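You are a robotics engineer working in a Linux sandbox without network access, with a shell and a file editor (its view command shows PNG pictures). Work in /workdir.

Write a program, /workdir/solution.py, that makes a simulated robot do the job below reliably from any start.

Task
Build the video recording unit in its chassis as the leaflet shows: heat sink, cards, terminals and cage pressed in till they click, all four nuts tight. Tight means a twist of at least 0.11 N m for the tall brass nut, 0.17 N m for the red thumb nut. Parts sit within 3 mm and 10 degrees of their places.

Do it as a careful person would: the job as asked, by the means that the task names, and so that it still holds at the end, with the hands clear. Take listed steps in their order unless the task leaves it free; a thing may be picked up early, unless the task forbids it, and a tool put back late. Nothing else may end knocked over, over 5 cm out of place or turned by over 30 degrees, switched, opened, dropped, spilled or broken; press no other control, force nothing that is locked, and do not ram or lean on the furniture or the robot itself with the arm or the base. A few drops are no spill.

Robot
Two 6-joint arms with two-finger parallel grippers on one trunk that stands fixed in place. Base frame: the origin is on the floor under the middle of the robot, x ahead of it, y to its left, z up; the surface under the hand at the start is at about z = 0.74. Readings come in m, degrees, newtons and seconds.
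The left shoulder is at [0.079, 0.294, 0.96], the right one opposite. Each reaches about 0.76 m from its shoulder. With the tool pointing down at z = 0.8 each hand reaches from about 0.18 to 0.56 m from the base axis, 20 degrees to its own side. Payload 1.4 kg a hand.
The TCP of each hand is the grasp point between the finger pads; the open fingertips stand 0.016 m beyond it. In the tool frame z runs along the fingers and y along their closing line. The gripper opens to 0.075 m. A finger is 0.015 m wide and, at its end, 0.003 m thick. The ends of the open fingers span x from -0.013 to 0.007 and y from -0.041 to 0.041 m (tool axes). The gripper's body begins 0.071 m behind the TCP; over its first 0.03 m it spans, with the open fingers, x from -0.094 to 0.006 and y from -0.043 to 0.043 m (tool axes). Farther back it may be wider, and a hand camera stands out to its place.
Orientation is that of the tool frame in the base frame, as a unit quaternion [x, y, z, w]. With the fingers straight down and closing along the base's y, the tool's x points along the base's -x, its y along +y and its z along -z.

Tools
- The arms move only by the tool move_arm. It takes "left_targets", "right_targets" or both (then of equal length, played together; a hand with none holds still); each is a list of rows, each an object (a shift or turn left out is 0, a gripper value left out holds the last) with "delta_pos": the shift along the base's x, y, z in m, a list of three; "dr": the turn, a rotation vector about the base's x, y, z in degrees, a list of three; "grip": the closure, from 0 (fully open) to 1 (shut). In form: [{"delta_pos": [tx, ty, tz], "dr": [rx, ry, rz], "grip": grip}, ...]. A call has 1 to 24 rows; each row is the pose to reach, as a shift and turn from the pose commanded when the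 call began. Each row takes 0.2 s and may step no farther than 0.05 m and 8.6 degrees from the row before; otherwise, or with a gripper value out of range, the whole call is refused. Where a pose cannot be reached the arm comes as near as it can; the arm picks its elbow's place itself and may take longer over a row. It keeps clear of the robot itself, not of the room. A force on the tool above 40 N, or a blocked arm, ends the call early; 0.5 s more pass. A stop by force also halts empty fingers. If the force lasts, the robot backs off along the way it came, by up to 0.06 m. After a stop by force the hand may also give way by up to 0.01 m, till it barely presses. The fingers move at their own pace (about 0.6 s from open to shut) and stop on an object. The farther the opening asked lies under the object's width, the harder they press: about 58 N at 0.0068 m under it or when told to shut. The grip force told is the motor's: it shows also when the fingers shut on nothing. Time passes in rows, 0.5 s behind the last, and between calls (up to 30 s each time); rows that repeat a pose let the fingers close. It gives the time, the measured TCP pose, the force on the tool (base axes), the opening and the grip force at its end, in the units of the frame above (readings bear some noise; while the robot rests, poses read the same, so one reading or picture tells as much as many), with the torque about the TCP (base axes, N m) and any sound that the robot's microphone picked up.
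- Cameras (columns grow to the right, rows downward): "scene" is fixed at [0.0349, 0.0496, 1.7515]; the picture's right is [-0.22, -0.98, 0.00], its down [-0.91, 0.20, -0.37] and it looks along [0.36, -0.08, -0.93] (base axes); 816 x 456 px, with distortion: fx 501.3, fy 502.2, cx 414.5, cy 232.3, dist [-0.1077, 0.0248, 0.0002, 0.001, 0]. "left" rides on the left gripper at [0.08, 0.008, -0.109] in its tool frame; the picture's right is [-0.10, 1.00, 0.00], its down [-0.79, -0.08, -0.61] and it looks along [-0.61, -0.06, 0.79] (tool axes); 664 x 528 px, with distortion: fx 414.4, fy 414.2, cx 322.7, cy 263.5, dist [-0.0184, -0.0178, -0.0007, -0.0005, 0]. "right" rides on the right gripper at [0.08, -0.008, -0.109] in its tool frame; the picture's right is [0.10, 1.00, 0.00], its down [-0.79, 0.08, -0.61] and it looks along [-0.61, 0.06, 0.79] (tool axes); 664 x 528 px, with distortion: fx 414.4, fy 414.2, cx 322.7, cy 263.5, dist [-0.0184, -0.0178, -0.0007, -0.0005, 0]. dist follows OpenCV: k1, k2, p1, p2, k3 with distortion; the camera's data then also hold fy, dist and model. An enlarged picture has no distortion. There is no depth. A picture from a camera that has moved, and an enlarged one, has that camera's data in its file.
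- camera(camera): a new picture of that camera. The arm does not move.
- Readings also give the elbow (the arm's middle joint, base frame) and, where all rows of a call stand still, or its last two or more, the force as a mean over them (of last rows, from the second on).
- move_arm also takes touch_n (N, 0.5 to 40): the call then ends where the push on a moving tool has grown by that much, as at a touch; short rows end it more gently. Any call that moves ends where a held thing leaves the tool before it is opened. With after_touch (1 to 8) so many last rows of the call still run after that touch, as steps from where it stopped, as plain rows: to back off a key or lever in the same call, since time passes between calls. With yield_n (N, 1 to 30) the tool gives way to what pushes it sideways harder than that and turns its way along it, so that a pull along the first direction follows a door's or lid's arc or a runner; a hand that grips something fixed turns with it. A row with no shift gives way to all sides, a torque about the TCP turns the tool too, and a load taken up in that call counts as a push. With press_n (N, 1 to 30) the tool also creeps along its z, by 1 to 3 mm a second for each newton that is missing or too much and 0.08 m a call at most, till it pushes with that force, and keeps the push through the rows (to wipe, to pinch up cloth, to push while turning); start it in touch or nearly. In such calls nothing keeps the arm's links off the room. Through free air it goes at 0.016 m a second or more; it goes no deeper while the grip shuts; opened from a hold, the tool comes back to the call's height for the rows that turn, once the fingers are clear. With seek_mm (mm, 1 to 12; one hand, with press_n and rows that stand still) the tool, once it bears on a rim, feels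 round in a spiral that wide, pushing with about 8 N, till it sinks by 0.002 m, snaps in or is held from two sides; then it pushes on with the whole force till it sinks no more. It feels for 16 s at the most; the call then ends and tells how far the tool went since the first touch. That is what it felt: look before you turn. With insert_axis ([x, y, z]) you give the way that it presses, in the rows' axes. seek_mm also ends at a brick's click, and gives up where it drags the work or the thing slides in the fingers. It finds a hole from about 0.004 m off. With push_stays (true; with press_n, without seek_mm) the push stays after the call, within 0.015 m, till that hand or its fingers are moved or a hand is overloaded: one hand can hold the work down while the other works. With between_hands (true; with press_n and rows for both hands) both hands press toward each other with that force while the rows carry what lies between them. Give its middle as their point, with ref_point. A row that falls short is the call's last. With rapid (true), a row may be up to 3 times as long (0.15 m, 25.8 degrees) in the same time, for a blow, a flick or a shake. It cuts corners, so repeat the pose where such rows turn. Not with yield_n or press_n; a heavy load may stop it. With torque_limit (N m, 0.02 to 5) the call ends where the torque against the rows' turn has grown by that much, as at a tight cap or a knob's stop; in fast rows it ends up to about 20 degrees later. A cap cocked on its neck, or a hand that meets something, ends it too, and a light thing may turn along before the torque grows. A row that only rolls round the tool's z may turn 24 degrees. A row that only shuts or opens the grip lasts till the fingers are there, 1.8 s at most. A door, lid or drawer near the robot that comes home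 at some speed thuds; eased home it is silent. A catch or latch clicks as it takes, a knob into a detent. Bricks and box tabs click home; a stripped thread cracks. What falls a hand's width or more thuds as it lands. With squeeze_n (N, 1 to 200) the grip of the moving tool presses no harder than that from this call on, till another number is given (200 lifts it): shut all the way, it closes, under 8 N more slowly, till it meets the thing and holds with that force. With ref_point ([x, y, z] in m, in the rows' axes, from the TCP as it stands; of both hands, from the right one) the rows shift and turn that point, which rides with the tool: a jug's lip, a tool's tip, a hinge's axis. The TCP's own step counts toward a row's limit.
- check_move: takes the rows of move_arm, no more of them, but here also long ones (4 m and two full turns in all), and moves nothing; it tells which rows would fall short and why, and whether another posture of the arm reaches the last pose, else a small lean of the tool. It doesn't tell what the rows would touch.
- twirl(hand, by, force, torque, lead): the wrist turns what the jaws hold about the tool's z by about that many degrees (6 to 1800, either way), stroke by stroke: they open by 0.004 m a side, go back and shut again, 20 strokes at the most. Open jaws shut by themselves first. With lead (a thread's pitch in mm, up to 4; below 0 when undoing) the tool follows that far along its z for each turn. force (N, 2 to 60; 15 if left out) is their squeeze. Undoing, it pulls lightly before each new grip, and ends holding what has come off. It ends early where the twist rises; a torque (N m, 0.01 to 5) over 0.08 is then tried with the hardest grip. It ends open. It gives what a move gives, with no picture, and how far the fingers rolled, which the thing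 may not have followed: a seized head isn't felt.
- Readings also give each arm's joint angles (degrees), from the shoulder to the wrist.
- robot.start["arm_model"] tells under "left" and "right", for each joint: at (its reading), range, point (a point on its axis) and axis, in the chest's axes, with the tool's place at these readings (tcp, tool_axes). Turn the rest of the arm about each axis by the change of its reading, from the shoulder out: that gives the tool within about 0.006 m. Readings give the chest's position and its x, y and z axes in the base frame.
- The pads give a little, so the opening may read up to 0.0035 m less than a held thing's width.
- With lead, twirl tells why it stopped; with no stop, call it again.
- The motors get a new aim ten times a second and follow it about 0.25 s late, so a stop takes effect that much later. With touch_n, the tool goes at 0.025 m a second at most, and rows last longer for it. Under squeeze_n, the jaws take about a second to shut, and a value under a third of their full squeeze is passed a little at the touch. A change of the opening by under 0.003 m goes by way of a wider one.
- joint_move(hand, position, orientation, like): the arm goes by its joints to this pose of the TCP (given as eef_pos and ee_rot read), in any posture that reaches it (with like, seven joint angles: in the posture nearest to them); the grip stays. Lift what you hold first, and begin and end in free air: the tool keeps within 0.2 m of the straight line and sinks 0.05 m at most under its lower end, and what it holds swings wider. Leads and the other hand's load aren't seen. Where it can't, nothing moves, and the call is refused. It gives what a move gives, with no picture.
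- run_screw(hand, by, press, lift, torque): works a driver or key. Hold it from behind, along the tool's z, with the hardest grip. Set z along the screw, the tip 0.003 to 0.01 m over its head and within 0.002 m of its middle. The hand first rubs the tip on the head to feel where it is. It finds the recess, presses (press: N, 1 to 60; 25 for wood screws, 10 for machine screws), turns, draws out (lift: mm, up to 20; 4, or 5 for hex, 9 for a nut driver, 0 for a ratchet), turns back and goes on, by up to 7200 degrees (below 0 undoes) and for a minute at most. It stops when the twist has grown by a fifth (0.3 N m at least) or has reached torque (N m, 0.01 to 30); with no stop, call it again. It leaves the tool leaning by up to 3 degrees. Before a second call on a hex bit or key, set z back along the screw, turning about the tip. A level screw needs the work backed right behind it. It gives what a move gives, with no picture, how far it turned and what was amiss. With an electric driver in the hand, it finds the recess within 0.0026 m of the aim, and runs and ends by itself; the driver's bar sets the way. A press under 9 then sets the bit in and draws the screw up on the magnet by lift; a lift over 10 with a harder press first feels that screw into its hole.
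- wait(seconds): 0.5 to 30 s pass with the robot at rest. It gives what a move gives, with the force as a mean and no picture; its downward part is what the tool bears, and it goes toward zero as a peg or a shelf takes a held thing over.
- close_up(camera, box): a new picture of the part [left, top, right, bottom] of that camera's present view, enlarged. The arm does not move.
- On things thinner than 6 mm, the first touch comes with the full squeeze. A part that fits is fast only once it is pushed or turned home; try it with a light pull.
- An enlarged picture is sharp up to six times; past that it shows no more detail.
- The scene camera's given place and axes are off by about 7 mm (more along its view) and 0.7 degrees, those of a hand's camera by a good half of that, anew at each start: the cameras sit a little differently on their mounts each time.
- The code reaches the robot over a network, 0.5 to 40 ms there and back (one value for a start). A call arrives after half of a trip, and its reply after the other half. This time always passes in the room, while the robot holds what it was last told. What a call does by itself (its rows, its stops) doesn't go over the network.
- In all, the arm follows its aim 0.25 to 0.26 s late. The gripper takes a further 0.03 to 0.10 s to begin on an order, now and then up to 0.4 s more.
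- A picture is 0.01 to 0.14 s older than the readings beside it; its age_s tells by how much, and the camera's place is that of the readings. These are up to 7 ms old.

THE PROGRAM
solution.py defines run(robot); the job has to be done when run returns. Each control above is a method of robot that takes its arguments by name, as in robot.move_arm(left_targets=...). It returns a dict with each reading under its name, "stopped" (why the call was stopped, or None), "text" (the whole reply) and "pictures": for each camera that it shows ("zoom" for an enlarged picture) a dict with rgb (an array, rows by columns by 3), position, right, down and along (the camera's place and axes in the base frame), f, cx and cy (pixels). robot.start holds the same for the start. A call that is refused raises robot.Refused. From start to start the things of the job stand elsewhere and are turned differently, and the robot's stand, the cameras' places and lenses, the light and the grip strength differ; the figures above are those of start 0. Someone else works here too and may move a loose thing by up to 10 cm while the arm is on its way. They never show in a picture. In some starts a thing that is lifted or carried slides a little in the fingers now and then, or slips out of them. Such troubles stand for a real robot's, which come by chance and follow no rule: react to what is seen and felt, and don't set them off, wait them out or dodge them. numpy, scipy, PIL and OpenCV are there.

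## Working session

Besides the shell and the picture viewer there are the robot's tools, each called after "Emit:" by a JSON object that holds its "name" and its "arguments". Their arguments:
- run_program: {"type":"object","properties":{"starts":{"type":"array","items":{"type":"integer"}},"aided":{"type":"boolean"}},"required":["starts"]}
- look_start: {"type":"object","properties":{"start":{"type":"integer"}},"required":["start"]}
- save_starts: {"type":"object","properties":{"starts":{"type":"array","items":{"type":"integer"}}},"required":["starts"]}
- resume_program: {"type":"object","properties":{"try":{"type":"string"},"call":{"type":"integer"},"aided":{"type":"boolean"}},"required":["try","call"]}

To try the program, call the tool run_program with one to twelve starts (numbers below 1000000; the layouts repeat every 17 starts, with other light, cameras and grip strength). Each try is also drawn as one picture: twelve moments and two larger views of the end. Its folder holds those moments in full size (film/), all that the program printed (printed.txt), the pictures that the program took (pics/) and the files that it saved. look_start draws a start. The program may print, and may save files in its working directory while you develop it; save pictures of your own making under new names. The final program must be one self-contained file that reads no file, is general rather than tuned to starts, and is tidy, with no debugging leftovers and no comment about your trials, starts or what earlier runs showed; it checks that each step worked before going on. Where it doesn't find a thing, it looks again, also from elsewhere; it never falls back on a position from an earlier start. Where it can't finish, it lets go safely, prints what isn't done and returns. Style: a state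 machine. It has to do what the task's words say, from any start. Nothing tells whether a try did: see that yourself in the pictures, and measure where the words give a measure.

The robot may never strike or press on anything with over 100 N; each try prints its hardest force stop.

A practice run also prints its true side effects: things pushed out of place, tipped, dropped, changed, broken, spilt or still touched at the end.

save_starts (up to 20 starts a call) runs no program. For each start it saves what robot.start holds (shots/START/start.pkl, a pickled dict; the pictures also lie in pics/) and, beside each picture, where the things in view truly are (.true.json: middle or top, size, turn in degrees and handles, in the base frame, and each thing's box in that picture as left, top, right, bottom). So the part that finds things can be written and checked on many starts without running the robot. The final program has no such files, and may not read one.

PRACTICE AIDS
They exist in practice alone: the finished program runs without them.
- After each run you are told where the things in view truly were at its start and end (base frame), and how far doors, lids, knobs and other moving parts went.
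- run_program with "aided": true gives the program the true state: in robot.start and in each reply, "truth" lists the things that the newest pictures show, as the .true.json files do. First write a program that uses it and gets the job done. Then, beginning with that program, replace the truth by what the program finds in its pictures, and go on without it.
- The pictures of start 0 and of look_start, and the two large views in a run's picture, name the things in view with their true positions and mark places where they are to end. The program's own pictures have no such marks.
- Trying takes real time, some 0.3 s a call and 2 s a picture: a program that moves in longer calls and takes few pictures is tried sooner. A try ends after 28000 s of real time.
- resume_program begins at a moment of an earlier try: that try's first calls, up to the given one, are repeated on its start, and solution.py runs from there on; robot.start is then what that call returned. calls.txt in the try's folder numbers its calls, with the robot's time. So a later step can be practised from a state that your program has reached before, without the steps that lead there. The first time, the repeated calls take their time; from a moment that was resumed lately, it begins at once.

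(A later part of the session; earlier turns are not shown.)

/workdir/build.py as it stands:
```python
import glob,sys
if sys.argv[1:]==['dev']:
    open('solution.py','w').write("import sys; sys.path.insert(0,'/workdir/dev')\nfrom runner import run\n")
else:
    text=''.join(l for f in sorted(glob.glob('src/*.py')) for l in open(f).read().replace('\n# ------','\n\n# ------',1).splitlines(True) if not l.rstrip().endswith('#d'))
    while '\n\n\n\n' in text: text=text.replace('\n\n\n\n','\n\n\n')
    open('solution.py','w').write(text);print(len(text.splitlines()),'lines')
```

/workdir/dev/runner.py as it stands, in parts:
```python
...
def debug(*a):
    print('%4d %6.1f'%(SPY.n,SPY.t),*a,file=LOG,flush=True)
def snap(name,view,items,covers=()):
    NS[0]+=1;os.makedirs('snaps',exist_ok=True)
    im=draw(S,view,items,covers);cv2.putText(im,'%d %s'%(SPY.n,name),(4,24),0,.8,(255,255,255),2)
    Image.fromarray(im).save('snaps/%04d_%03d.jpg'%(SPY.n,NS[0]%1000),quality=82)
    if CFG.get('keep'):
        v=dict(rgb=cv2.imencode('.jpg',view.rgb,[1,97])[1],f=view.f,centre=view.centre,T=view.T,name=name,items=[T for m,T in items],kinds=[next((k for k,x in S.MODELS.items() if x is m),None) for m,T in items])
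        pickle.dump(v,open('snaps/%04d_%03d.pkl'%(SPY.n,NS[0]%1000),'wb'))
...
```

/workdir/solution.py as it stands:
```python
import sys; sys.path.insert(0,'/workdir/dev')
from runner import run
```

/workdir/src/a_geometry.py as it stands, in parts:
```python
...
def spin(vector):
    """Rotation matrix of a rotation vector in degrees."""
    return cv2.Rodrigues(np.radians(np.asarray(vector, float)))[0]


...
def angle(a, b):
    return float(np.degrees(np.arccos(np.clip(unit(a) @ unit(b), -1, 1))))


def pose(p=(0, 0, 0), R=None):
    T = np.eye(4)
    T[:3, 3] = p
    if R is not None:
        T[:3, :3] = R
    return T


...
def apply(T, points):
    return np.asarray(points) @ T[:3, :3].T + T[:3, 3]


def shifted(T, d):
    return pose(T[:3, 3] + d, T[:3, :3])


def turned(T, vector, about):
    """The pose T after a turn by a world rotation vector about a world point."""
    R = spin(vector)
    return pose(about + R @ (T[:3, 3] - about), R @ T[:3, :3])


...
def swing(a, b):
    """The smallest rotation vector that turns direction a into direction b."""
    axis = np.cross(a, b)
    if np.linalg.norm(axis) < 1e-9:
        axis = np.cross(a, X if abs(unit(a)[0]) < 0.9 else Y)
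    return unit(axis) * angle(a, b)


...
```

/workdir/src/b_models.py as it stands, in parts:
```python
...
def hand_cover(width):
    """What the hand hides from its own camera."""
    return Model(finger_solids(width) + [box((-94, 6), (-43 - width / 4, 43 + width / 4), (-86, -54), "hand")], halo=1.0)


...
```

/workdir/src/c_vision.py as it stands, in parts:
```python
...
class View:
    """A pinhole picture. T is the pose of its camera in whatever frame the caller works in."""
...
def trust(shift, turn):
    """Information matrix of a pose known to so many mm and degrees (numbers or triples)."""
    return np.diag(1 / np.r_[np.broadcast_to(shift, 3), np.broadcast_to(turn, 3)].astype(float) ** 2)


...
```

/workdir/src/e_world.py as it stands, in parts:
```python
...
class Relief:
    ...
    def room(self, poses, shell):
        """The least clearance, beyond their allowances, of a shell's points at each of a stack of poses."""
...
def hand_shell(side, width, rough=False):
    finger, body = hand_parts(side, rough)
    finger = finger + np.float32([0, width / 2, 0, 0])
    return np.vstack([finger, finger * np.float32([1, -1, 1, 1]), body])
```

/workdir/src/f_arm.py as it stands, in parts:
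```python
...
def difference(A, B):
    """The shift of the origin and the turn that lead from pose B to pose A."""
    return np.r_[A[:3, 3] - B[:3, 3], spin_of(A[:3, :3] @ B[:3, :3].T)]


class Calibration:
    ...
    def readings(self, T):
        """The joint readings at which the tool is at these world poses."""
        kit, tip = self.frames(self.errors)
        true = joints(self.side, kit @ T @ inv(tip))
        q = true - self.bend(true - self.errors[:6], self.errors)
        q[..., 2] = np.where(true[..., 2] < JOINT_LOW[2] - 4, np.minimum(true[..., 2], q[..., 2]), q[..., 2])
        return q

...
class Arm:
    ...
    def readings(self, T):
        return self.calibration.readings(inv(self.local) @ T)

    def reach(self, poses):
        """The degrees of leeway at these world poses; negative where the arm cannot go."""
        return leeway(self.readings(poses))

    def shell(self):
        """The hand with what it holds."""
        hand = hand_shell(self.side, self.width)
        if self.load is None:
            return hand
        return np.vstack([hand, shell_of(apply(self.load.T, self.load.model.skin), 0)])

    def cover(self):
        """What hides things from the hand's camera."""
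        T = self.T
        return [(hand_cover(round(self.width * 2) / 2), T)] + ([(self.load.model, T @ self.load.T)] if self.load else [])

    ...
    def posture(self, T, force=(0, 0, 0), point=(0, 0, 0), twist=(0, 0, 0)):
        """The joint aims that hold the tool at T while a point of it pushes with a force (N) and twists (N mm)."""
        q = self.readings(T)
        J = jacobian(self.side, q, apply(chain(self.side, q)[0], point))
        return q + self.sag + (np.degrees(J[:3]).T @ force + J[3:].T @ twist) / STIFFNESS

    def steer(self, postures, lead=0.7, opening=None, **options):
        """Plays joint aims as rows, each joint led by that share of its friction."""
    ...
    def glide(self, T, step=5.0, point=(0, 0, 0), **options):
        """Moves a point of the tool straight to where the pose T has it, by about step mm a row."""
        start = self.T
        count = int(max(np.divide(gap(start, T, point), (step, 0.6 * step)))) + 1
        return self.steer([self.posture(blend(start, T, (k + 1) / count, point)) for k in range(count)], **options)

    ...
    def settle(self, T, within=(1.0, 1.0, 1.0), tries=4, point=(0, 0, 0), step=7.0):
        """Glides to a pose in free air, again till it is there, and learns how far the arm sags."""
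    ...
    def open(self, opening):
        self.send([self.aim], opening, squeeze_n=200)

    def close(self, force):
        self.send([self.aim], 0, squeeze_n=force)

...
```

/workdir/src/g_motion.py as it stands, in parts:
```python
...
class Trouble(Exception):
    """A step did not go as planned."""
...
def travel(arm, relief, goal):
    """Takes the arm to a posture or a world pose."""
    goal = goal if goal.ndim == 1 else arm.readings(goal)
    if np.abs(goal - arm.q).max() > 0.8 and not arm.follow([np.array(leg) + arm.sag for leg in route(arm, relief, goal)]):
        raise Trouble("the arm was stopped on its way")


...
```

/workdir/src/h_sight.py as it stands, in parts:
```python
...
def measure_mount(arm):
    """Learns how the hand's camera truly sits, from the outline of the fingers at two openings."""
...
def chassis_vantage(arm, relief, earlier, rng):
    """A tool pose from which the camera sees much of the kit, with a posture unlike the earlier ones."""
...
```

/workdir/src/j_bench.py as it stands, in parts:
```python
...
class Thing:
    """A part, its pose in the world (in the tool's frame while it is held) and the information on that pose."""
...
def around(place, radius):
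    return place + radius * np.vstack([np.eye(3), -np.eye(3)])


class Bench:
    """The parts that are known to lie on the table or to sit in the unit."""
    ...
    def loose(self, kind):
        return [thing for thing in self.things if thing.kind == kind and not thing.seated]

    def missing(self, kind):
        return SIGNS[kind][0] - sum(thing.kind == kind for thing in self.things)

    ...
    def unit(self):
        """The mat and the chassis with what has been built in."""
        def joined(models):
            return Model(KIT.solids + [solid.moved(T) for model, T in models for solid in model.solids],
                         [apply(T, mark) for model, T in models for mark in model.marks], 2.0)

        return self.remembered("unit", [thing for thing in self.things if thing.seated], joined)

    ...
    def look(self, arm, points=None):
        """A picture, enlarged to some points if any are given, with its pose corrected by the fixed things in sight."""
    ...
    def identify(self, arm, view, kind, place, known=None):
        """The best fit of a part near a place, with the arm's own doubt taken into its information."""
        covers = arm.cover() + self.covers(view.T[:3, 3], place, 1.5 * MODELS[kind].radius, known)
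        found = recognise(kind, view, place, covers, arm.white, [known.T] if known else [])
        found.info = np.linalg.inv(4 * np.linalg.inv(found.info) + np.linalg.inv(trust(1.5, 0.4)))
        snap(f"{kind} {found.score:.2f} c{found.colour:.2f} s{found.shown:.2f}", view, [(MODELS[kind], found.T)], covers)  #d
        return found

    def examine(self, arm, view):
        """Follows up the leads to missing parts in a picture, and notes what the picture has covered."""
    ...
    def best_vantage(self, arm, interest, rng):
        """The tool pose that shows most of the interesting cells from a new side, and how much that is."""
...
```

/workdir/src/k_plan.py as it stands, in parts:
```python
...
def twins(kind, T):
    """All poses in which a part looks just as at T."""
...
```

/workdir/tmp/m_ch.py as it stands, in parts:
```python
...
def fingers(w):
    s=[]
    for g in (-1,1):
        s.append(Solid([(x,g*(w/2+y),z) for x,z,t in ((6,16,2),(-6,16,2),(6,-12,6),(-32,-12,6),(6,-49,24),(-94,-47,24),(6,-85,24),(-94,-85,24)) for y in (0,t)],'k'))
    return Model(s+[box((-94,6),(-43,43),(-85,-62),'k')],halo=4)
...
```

```bash
cd /workdir; cat > src/l_hands.py <<'E'

# ------------------------------------------------------------------------------------------- taking and putting

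SQUEEZE = 30.0


def like(kind, T, other):
    """The pose nearest to another one in which a part looks just as at T."""
    if kind not in ROUND:
        return min(twins(kind, T), key=lambda twin: gap(twin, other)[1])
    middle, axis, now = MODELS[kind].middle, T[:3, :3] @ ROUND[kind], other[:3, :3] @ ROUND[kind]
    R = spin(swing(now, axis if axis @ now > 0 or kind != "coin cell" else -axis)) @ other[:3, :3]
    return pose(apply(T, middle) - R @ middle, R)


def within_reach(arm, T, point=(0, 0, 0)):
    """The tool pose, leant about a point of the tool as little as the arm needs to take it."""
    waist = np.radians(arm.readings(T)[0])
    poses = np.array([turned(T, sign * a * at(np.sin(waist), -np.cos(waist), 0), apply(T, point))
                      for a in np.arange(0, 25, 0.5) for sign in (1, -1)])
    spare = np.minimum(arm.reach(poses), LEEWAY / 2)
    return poses[spare.argmax()]


def above(arm, relief, T, least, shell, room):
    """The lowest tool pose, at least so high above T, at which a shell has that much room."""
    for height in np.arange(least, 160, 4):
        lifted = within_reach(arm, shifted(T, height * Z))
        if relief.room(lifted[None], shell)[0] > room:
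            break
    return lifted


def widest_gap(arm, relief, T, width, most):
    """How far each finger can stand off a part without coming near other things."""
    gaps = np.arange(1.0, min(most, (WIDEST - width) / 2) + 0.1, 0.5)
    rooms = np.array([relief.room(T[None], hand_shell(arm.side, width + 2 * g))[0] for g in gaps])
    return gaps[np.argmax(np.minimum(gaps, rooms + 0.5) + 0.01 * gaps)]


def rise(arm, height):
    arm.glide(within_reach(arm, shifted(arm.T, height * Z)), 7.0)


def look_at(bench, arm, thing):
    """The fit of a part at about the place where it was last known to lie."""
    view, _ = bench.look(arm, around(thing.middle, 1.4 * thing.model.radius + 5))
    return bench.identify(arm, view, thing.kind, thing.middle, thing)


def take(bench, arm, thing, move):
    """From above the part: goes down round it, shuts the fingers and lifts it."""
    tool, model = move.start @ move.grip, thing.model
    arm.open(move.width + 2 * widest_gap(arm, bench.relief(thing), tool, move.width, 6))
    tips = apply(tool, [(x, 0, FINGER[0][0]) for x in (FINGER[0][1], FINGER_FRONT)])[:, 2].min()
    arm.settle(within_reach(arm, shifted(tool, (apply(move.start, model.corners)[:, 2].max() + 4 - tips) * Z)), (1.2, 1.2, 2.5))
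    arm.glide(tool)
    if arm.miss(tool)[2] > -3.5:
        arm.settle(tool, (1.2, 1.2, 0.9), 2)
    debug(f"  at grip: miss {arm.miss(tool).round(1)} {gap(tool, arm.T)[1]:.1f} force {arm.force}")  #d
    if np.abs(arm.miss(tool)).max() > 3:
        raise Trouble(f"the fingers did not get round the {thing.kind}")
    x, _, z, _, turn, _ = difference(inv(tool) @ arm.T, HERE)
    arm.close(SQUEEZE)
    debug(f"  closed: width {arm.width:.1f} of {move.width:.1f} squeeze {arm.squeeze} miss {arm.miss(tool).round(1)}")  #d
    if not holds(arm, move.width):
        raise Trouble(f"the fingers did not close on the {thing.kind}")
    bench.things.remove(thing)
    arm.load = Thing(thing.kind, inv(move.grip @ pose((x, 0, z), spin(turn * Y))), trust((1.2, 0.3, 1.2), (1.5, 2.5, 1.5)))
    rise(arm, 22)


def holds(arm, width):
    return max(width - 4, 0.25 * width) < arm.width < width + 2.5


def look_at_load(bench, arm):
    """Learns from one pair of pictures where the arm is and how the part sits in its fingers."""
    load = arm.load
    view, _ = bench.look(arm, around(apply(arm.T, load.middle), 1.3 * load.model.radius + 14))
    view.T, covers = arm.mount, [(hand_cover(round(arm.width * 2) / 2), HERE)]
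    found = fit(load.model, [view], load.T, load.info, (1.2, 0.8, 0.5, 0.3, 0.22), covers, np.zeros(3))
    snap(f"held {found.score:.2f} n{found.count}", view, [(load.model, found.T), (bench.unit(), inv(arm.T))], covers + [(load.model, found.T)])  #d
    debug(f"  held {found.score:.2f} n{found.count} moved {difference(found.T @ inv(load.T), HERE).round(1)}")  #d
    load.T = found.T
    return found


def hold_at(arm, goal, height=0.0):
    """The tool pose that holds the load so far above a pose."""
    return shifted(like(arm.load.kind, goal, arm.T @ arm.load.T), height * Z) @ inv(arm.load.T)


def line_up(bench, arm, goal, height):
    """Brings the load just over its place, checking by sight."""
    for _ in range(3):
        foot = arm.load.T[:3, 3]
        arm.settle(within_reach(arm, hold_at(arm, goal, height), foot), (0.5, 0.5, 1.2), 4, foot)
        look_at_load(bench, arm)
        miss = arm.miss(hold_at(arm, goal, height), arm.load.T[:3, 3])
        debug(f"  lined up {miss.round(1)}")  #d
        if np.abs(miss[:2]).max() < 0.8:
            break


def push(arm, T, force):
    """Presses the load down with a force while the tool keeps to T. Gives the height of the load over that pose."""
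    foot = arm.load.T[:3, 3]
    arm.steer([arm.posture(T, -force * Z, foot)], 0)
    debug(f"   push {force:.0f}: off {(-arm.miss(T, foot)).round(1)} turn {difference(arm.T, T)[3:].round(1)} F {arm.force} w {arm.width:.1f}")  #d
    return -arm.miss(T, foot)[2]


def let_go(bench, arm, width):
    """Opens the fingers as far as there is room and rises clear. Gives the part as it should now lie."""
    thing = Thing(arm.load.kind, arm.T @ arm.load.T, trust(2, 4))
    arm.open(width + 2 * widest_gap(arm, bench.relief(), arm.T, width, 5))
    arm.load, arm.sag = None, np.zeros(6)
    bench.things.append(thing)
    clear = above(arm, bench.relief(), arm.T, 20, hand_shell(arm.side, WIDEST), 3)
    arm.glide(clear, 7.0)
    arm.open(WIDEST)
    return thing
E
cat > src/p_job.py <<'E'

# ------------------------------------------------------------------------------------------------ state machine

class Seat:
    """Where a part belongs, the height at which it enters there, and how it is made fast."""

    def __init__(self, kind, place, mouth, fastening=None, on_board=False):
        self.kind, self.place, self.mouth, self.fastening, self.on_board = kind, np.array(place, float), mouth, fastening, on_board


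TOP = BOARD_Z + PCB
LEAFLET = [Seat("board", BOARD_AT, STUD_TOP), *(Seat("brass nut", (*stud, TOP), STUD_TOP, "thread") for stud in STUDS),
           Seat("coin cell", (-6, -5, TOP), 17.7, None, True), Seat("heat sink", (6, 39, 11.5), 13.6, "click", True),
           Seat("power card", (20, 77, TOP), 17.6, "click", True), Seat("memory card", (-28, 27, TOP), 17.7, "click", True),
           *(Seat("terminal", (46, y, TOP), 16.4, "click", True) for y in (57, 25)),
           Seat("fan", (-48, 40, FLOOR_Z), 19.5), Seat("filter", (-58, 40, FLOOR_Z), 19.2),
           Seat("cage", (0, -60, FLOOR_Z), 15, "click"), *(Seat("disk", (0, y, 7.3), 27) for y in (-44, -76)),
           Seat("lid", (0, 0, 17), 28), *(Seat("red nut", (*post, 84), POST_TOP, "thread") for post in POSTS)]


class State(enum.Enum):
    FIND_KIT = "find_kit"
    SEARCH = "search"
    NEXT_STEP = "next_step"
    PLAN = "plan"
    APPROACH = "approach"
    GRIP = "grip"
    CARRY = "carry"
    LOWER = "lower"
    PRESS = "press"
    TIGHTEN = "tighten"
    RELEASE = "release"
    RECOVER = "recover"
    FINISH = "finish"
    DONE = "done"


class Job:
    """Each state is a method that does one step, checks it and returns the next state."""

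    def __init__(self, robot):
        self.robot, self.state, self.rng = robot, State.FIND_KIT, np.random.default_rng(0)
        self.arms, self.arm, self.bench = {}, None, None
        self.wanted, self.near, self.looks_left = list(SIGNS), None, 16
        self.todo, self.thing, self.move, self.troubles = list(LEAFLET), None, None, 0

    def step(self):
        try:
            self.state = getattr(self, self.state.value)()
        except Trouble as trouble:
            debug(f"TROUBLE in {self.state.value}: {trouble}")  #d
            self.troubles += 1
            self.state = State.RECOVER

    def park(self, arm):
        travel(arm, self.bench.fog(), PARK * (SIDES[arm.side], 1, 1, 1, 1, 1))

    def use(self, arm):
        """Lets this arm work: the other one gets out of its way, and the first time its errors are learnt."""
        if arm is not self.arm:
            other = next(other for other in self.arms.values() if other is not arm)
            travel(other, self.bench.relief() if other is self.arm else self.bench.fog(), PARK * (SIDES[other.side], 1, 1, 1, 1, 1))
            self.arm = arm
        if arm.mount is arm.told_mount:
            measure_mount(arm)
        for _ in range(8):
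            sightings = [sighting[0] for sighting in arm.calibration.sightings]
            if len(sightings) >= 3 and arm.whites:
                return
            travel(arm, self.bench.fog(), chassis_vantage(arm, self.bench.fog(), sightings, self.rng))
            view, score = self.bench.look(arm)
            debug(f"{arm.side} sighting {score:.2f}")  #d
            if score and len(sightings) >= 2 and arm.whites:
                self.bench.examine(arm, view)
        raise Trouble(f"the {arm.side} camera does not find the kit")

    def find_kit(self):
        kit = find_kit(View(self.robot.start["pictures"]["scene"])).T
        self.arms = {side: Arm(self.robot, side, kit) for side in SIDES}
        self.bench = Bench(kit)
        self.use(self.arms["left"])
        return State.SEARCH

    def search(self):
        if not any(self.bench.missing(kind) for kind in self.wanted) or self.looks_left == 0:
            return State.NEXT_STEP
        self.looks_left -= 1
        interest = np.ones(len(CELLS_SEARCHED))
        offers = [(*self.bench.best_vantage(arm, interest, self.rng), arm) for arm in self.arms.values()]
        T, gain, arm = max(offers, key=lambda offer: offer[1] * (2.5 if offer[2] is self.arm else 1))
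        debug(f"search {arm.side} gains {[round(o[1]) for o in offers]} missing {[k for k in SIGNS if self.bench.missing(k)]}")  #d
        fresh = len(arm.calibration.sightings) < 3
        self.use(arm)
        if not fresh and T is not None:
            travel(arm, self.bench.fog(), T)
            self.bench.examine(arm, self.bench.look(arm)[0])
        return State.SEARCH

    @property
    def seat(self):
        return self.todo[0]

    def next_step(self):
        if not self.todo:
            return State.FINISH
        debug(f"== {self.seat.kind} {self.seat.place}")  #d
        self.troubles = 0
        if not self.bench.loose(self.seat.kind):
            self.todo.pop(0)
            return State.NEXT_STEP
        self.thing = self.bench.loose(self.seat.kind)[0]
        return State.PLAN

    def plan(self):
        prices = {side: 0.7 * (arm is not self.arm) for side, arm in self.arms.items()}
        cost, self.move = plan(self.bench, self.arms, self.thing, [pose(self.seat.place)], {**prices, "regrasp": REGRASP}, self.rng)
        if self.move is None:
            debug("no plan")  #d
            self.todo.pop(0)
            return State.NEXT_STEP
        debug(f"plan {cost:.1f} {self.move.side} w{self.move.width:.0f} lean {angle((self.move.start @ self.move.grip)[:3, 2], -Z):.0f}>{angle((self.move.end @ self.move.grip)[:3, 2], -Z):.0f} onto {self.move.onto} {self.thing.middle.round()} > {self.move.end[:3, 3].round()}")  #d
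        return State.APPROACH

    def approach(self):
        arm, relief, thing, move = self.arms[self.move.side], self.bench.relief(), self.thing, self.move
        self.use(arm)
        travel(arm, relief, above(arm, relief, move.start @ move.grip, 24, hand_shell(arm.side, WIDEST), 5))
        found = look_at(self.bench, arm, thing)
        debug(f"  seen {found.score:.2f} c{found.colour:.2f} s{found.shown:.2f} moved {np.round(gap(like(thing.kind, found.T, move.start), move.start, thing.model.middle), 1)}")  #d
        if found.score < 0.5:
            raise Trouble(f"the {thing.kind} is not where it was")
        thing.T, planned = found.T, move.start
        move.start = like(thing.kind, found.T, planned)
        shift, turn = gap(planned, move.start, thing.model.middle)
        return State.GRIP if shift < 3 and turn < 5 else State.PLAN

    def grip(self):
        take(self.bench, self.arm, self.thing, self.move)
        return State.CARRY

    def entry(self):
        """How far above its end the part begins to enter its place."""
        onto = self.move.onto
        return 0 if onto == "ground" else (self.seat.mouth - self.seat.place[2] if onto == "seat" else HOLDERS[onto][2])

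    def carry(self):
        arm, relief = self.arm, self.bench.relief()
        travel(arm, relief, above(arm, relief, self.move.end @ self.move.grip, self.entry() + 14, arm.shell(), 4))
        if not holds(arm, self.move.width):
            raise Trouble(f"the {self.thing.kind} has slipped out")
        look_at_load(self.bench, arm)
        return State.LOWER

    def lower(self):
        arm, goal = self.arm, self.move.end
        line_up(self.bench, arm, goal, self.entry() + 3)
        threaded = self.move.onto == "seat" and self.seat.fastening == "thread"
        tool = hold_at(arm, goal, self.entry() - 3 if threaded else 0)
        arm.glide(tool, 3.0, arm.load.T[:3, 3])
        for force in (0, 2, 4):
            push(arm, tool, force)
        if self.move.onto == "seat" and self.seat.fastening:
            return State.TIGHTEN if threaded else State.PRESS
        return State.RELEASE

    def press(self):
        arm = self.arm
        tool, arm.heard = hold_at(arm, self.move.end), ""
        for force in range(6, 32, 3):
            push(arm, tool, force)
            if "click" in arm.heard:
                break
        push(arm, tool, 2)
        return State.RELEASE

    def tighten(self):
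        return State.RELEASE

    def release(self):
        arm, move = self.arm, self.move
        arm.steer([arm.q + arm.sag], 0)
        thing = self.thing = let_go(self.bench, arm, move.width)
        if move.onto != "seat":
            thing.T = move.rest
            thing.T = look_at(self.bench, arm, thing).T
            return State.PLAN
        view, _ = self.bench.look(arm, around(thing.middle, 1.3 * thing.model.radius + 8))
        covers = arm.cover() + self.bench.covers(view.T[:3, 3], thing.middle, 1.5 * thing.model.radius, thing)
        found = fit(thing.model, [view], thing.T, trust(2, 3), (1.5, 1, 0.6, 0.4, 0.25), covers)
        snap(f"seated {found.score:.2f}", view, [(thing.model, found.T), (self.bench.unit(), HERE)], covers + [(thing.model, found.T)])  #d
        debug(f"  seated {found.score:.2f} n{found.count} off {difference(found.T, like(thing.kind, move.end, found.T)).round(1)}")  #d
        thing.T, thing.seated = move.end, True
        self.todo.pop(0)
        return State.NEXT_STEP

    def recover(self):
        return State.FINISH

    def finish(self):
        return State.DONE


def run(robot):
    np.empty(30_000_000, np.uint8)
    job = Job(robot)
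    while job.state is not State.DONE:
        job.step()
E
cat > dev/cfg.json <<'E'
{"keep":0,"hook":"/workdir/tmp/h1.py"}
E
cat > tmp/h1.py <<'E'
job.todo=[s for s in job.todo if s.kind not in('brass nut','red nut','lid')]
E
cat tmp/fake2.py | head -50; python build.py dev; python -c "
import sys; sys.path.insert(0,'dev'); import runner"
```

```text
import sys,time,json,os; sys.path.insert(0,'/workdir/dev')
import runner
from runner import *
globals().update({k:v for k,v in S.__dict__.items() if not k.startswith('_') and k!='run'})
src=open('/workdir/tmp/fake.py').read();exec(src[src.index('st=pickle'):src.index('collect.register')])
def reg(arm,view,*a):
    arm.calibration.sightings.append([arm.q]);return .6
S.register=reg
os.makedirs('tmp/fake',exist_ok=True);os.chdir('tmp/fake')
runner.run(Fake())
```

```bash
cd /workdir; cat > dev/lint.py <<'E'
import sys,ast,builtins,glob,dis,types
sys.path.insert(0,'/workdir/dev')
from dbg import load
S=load()
def names(c):
    for i in dis.get_instructions(c):
        if i.opname=='LOAD_GLOBAL': yield i.argval,c.co_name
    for k in c.co_consts:
        if isinstance(k,types.CodeType): yield from names(k)
text=''.join(open(f).read() for f in sorted(glob.glob('/workdir/src/*.py')))
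used=set()
for n,w in names(compile(text,'x','exec')):
    used.add(n)
    if n not in S.__dict__ and not hasattr(builtins,n) and n not in('debug','snap'): print('undefined',n,'in',w)
if len(sys.argv)>1:
    import re
    clean=''.join(l for l in text.splitlines(True) if not l.rstrip().endswith('#d'))
    for n in sorted({x.name for x in ast.walk(ast.parse(text)) if isinstance(x,(ast.FunctionDef,ast.ClassDef))}|{k for k in S.__dict__ if k.isupper()}):
        if len(re.findall(r'\b'+n+r'\b',clean))<2: print('unused',n)
E
python dev/lint.py
```

```text
(no output)
```

Emit:
{"name": "run_program", "arguments": {"starts": [6,5]}}

```text
start 6: the program ran to its end; ended at 364 s after 326 calls; force stops 0; side effects: none; picture: runs/013_start6/film.png
truly, at the start (base frame, m): main board middle [0.542, 0.217, 0.765], turned -90.0 degrees; coin cell middle [0.339, 0.065, 0.76], turned -90.0 degrees; cooling fan middle [0.268, 0.188, 0.77], turned -16.0 degrees; dust filter middle [0.315, 0.005, 0.778], turned -90.0 degrees; video disk middle [0.35, -0.17, 0.785], turned -90.0 degrees; video disk middle [0.35, -0.235, 0.785], turned -90.0 degrees; recorder lid middle [0.518, -0.238, 0.791], turned -90.0 degrees; tall brass nut middle [0.299, 0.073, 0.761], turned -145.0 degrees; tall brass nut middle [0.376, 0.042, 0.761], turned -106.0 degrees; heat sink middle [0.352, 0.289, 0.756], turned 83.0 degrees; memory card middle [0.435, 0.155, 0.764], turned -90.0 degrees; power card middle [0.245, -0.049, 0.748], turned 5.0 degrees; alarm terminal middle [0.463, 0.214, 0.759], turned 105.0 degrees; alarm terminal middle [0.235, 0.165, 0.745], turned -95.0 degrees; disk cage middle [0.35, -0.085, 0.77], turned -90.0 degrees; red thumb nut middle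 [0.322, -0.363, 0.754], turned 146.0 degrees
truly, at the end (base frame, m): main board middle [0.52, 0.023, 0.767], turned -89.0 degrees; cooling fan middle [0.462, 0.027, 0.776], turned 90.0 degrees; dust filter middle [0.315, 0.005, 0.778], turned -90.0 degrees; video disk middle [0.35, -0.17, 0.785], turned -90.0 degrees; video disk middle [0.35, -0.235, 0.785], turned -90.0 degrees; recorder lid middle [0.518, -0.238, 0.791], turned -90.0 degrees; tall brass nut middle [0.299, 0.073, 0.761], turned -145.0 degrees; tall brass nut middle [0.376, 0.042, 0.761], turned -106.0 degrees; heat sink middle [0.516, 0.027, 0.772], turned -89.0 degrees; memory card middle [0.482, 0.014, 0.775], turned -90.0 degrees; power card middle [0.245, -0.049, 0.748], turned 5.0 degrees; alarm terminal middle [0.555, 0.045, 0.771], turned 91.0 degrees; disk cage middle [0.35, -0.085, 0.77], turned -90.0 degrees; red thumb nut middle [0.322, -0.363, 0.754], turned 146.0 degrees; red thumb nut middle [0.259, -0.208, 0.757], turned 179.0 degrees; recorder kit board middle [0.43, -0.03, 0.752], turned -90.0 degrees
calls 326 t 363.8 pics 114

start 5: the program ran to its end; ended at 254 s after 195 calls; force stops 0; side effects: none; picture: runs/013_start5/film.png
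truly, at the start (base frame, m): main board middle [0.566, 0.188, 0.765], turned -13.0 degrees; coin cell middle [0.389, 0.015, 0.76], turned -90.0 degrees; cooling fan middle [0.354, 0.247, 0.76], turned 24.0 degrees; dust filter middle [0.365, -0.045, 0.778], turned -90.0 degrees; video disk middle [0.4, -0.22, 0.785], turned -90.0 degrees; video disk middle [0.4, -0.285, 0.785], turned -90.0 degrees; recorder lid middle [0.568, -0.288, 0.791], turned -90.0 degrees; tall brass nut middle [0.479, 0.241, 0.751], turned 0.0 degrees; tall brass nut middle [0.312, 0.082, 0.761], turned -37.0 degrees; heat sink middle [0.298, 0.036, 0.757], turned 128.0 degrees; memory card middle [0.485, 0.105, 0.764], turned -90.0 degrees; power card middle [0.441, 0.223, 0.755], turned 76.0 degrees; alarm terminal middle [0.434, 0.295, 0.749], turned -174.0 degrees; alarm terminal middle [0.41, -0.055, 0.76], turned -75.0 degrees; disk cage middle [0.4, -0.135, 0.77], turned -90.0 degrees; red thumb nut middle [0.42, -0.323, 0.757], turned -15.0 degrees
truly, at the end (base frame, m): main board middle [0.57, -0.028, 0.767], turned -91.0 degrees; coin cell middle [0.553, -0.068, 0.771], turned -91.0 degrees; cooling fan middle [0.354, 0.247, 0.76], turned 24.0 degrees; recorder lid middle [0.568, -0.288, 0.791], turned -90.0 degrees; tall brass nut middle [0.479, 0.241, 0.751], turned 0.0 degrees; heat sink middle [0.566, -0.024, 0.772], turned -91.0 degrees; memory card middle [0.485, 0.105, 0.764], turned -90.0 degrees; power card middle [0.379, 0.281, 0.745], turned -145.0 degrees; alarm terminal middle [0.434, 0.295, 0.749], turned -174.0 degrees; red thumb nut middle [0.42, -0.323, 0.757], turned -15.0 degrees; red thumb nut middle [0.339, -0.364, 0.757], turned 75.0 degrees;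 red t-shirt middle [0.42, -0.57, 0.773]; teal t-shirt middle [0.674, 0.401, 0.772]; grey washing basket middle [0.43, -0.576, 0.76], turned -90.0 degrees; cream washing basket middle [0.685, 0.41, 0.76], turned -90.0 degrees; recorder kit board middle [0.48, -0.08, 0.752], turned -90.0 degrees
calls 195 t 253.9 pics 74
```

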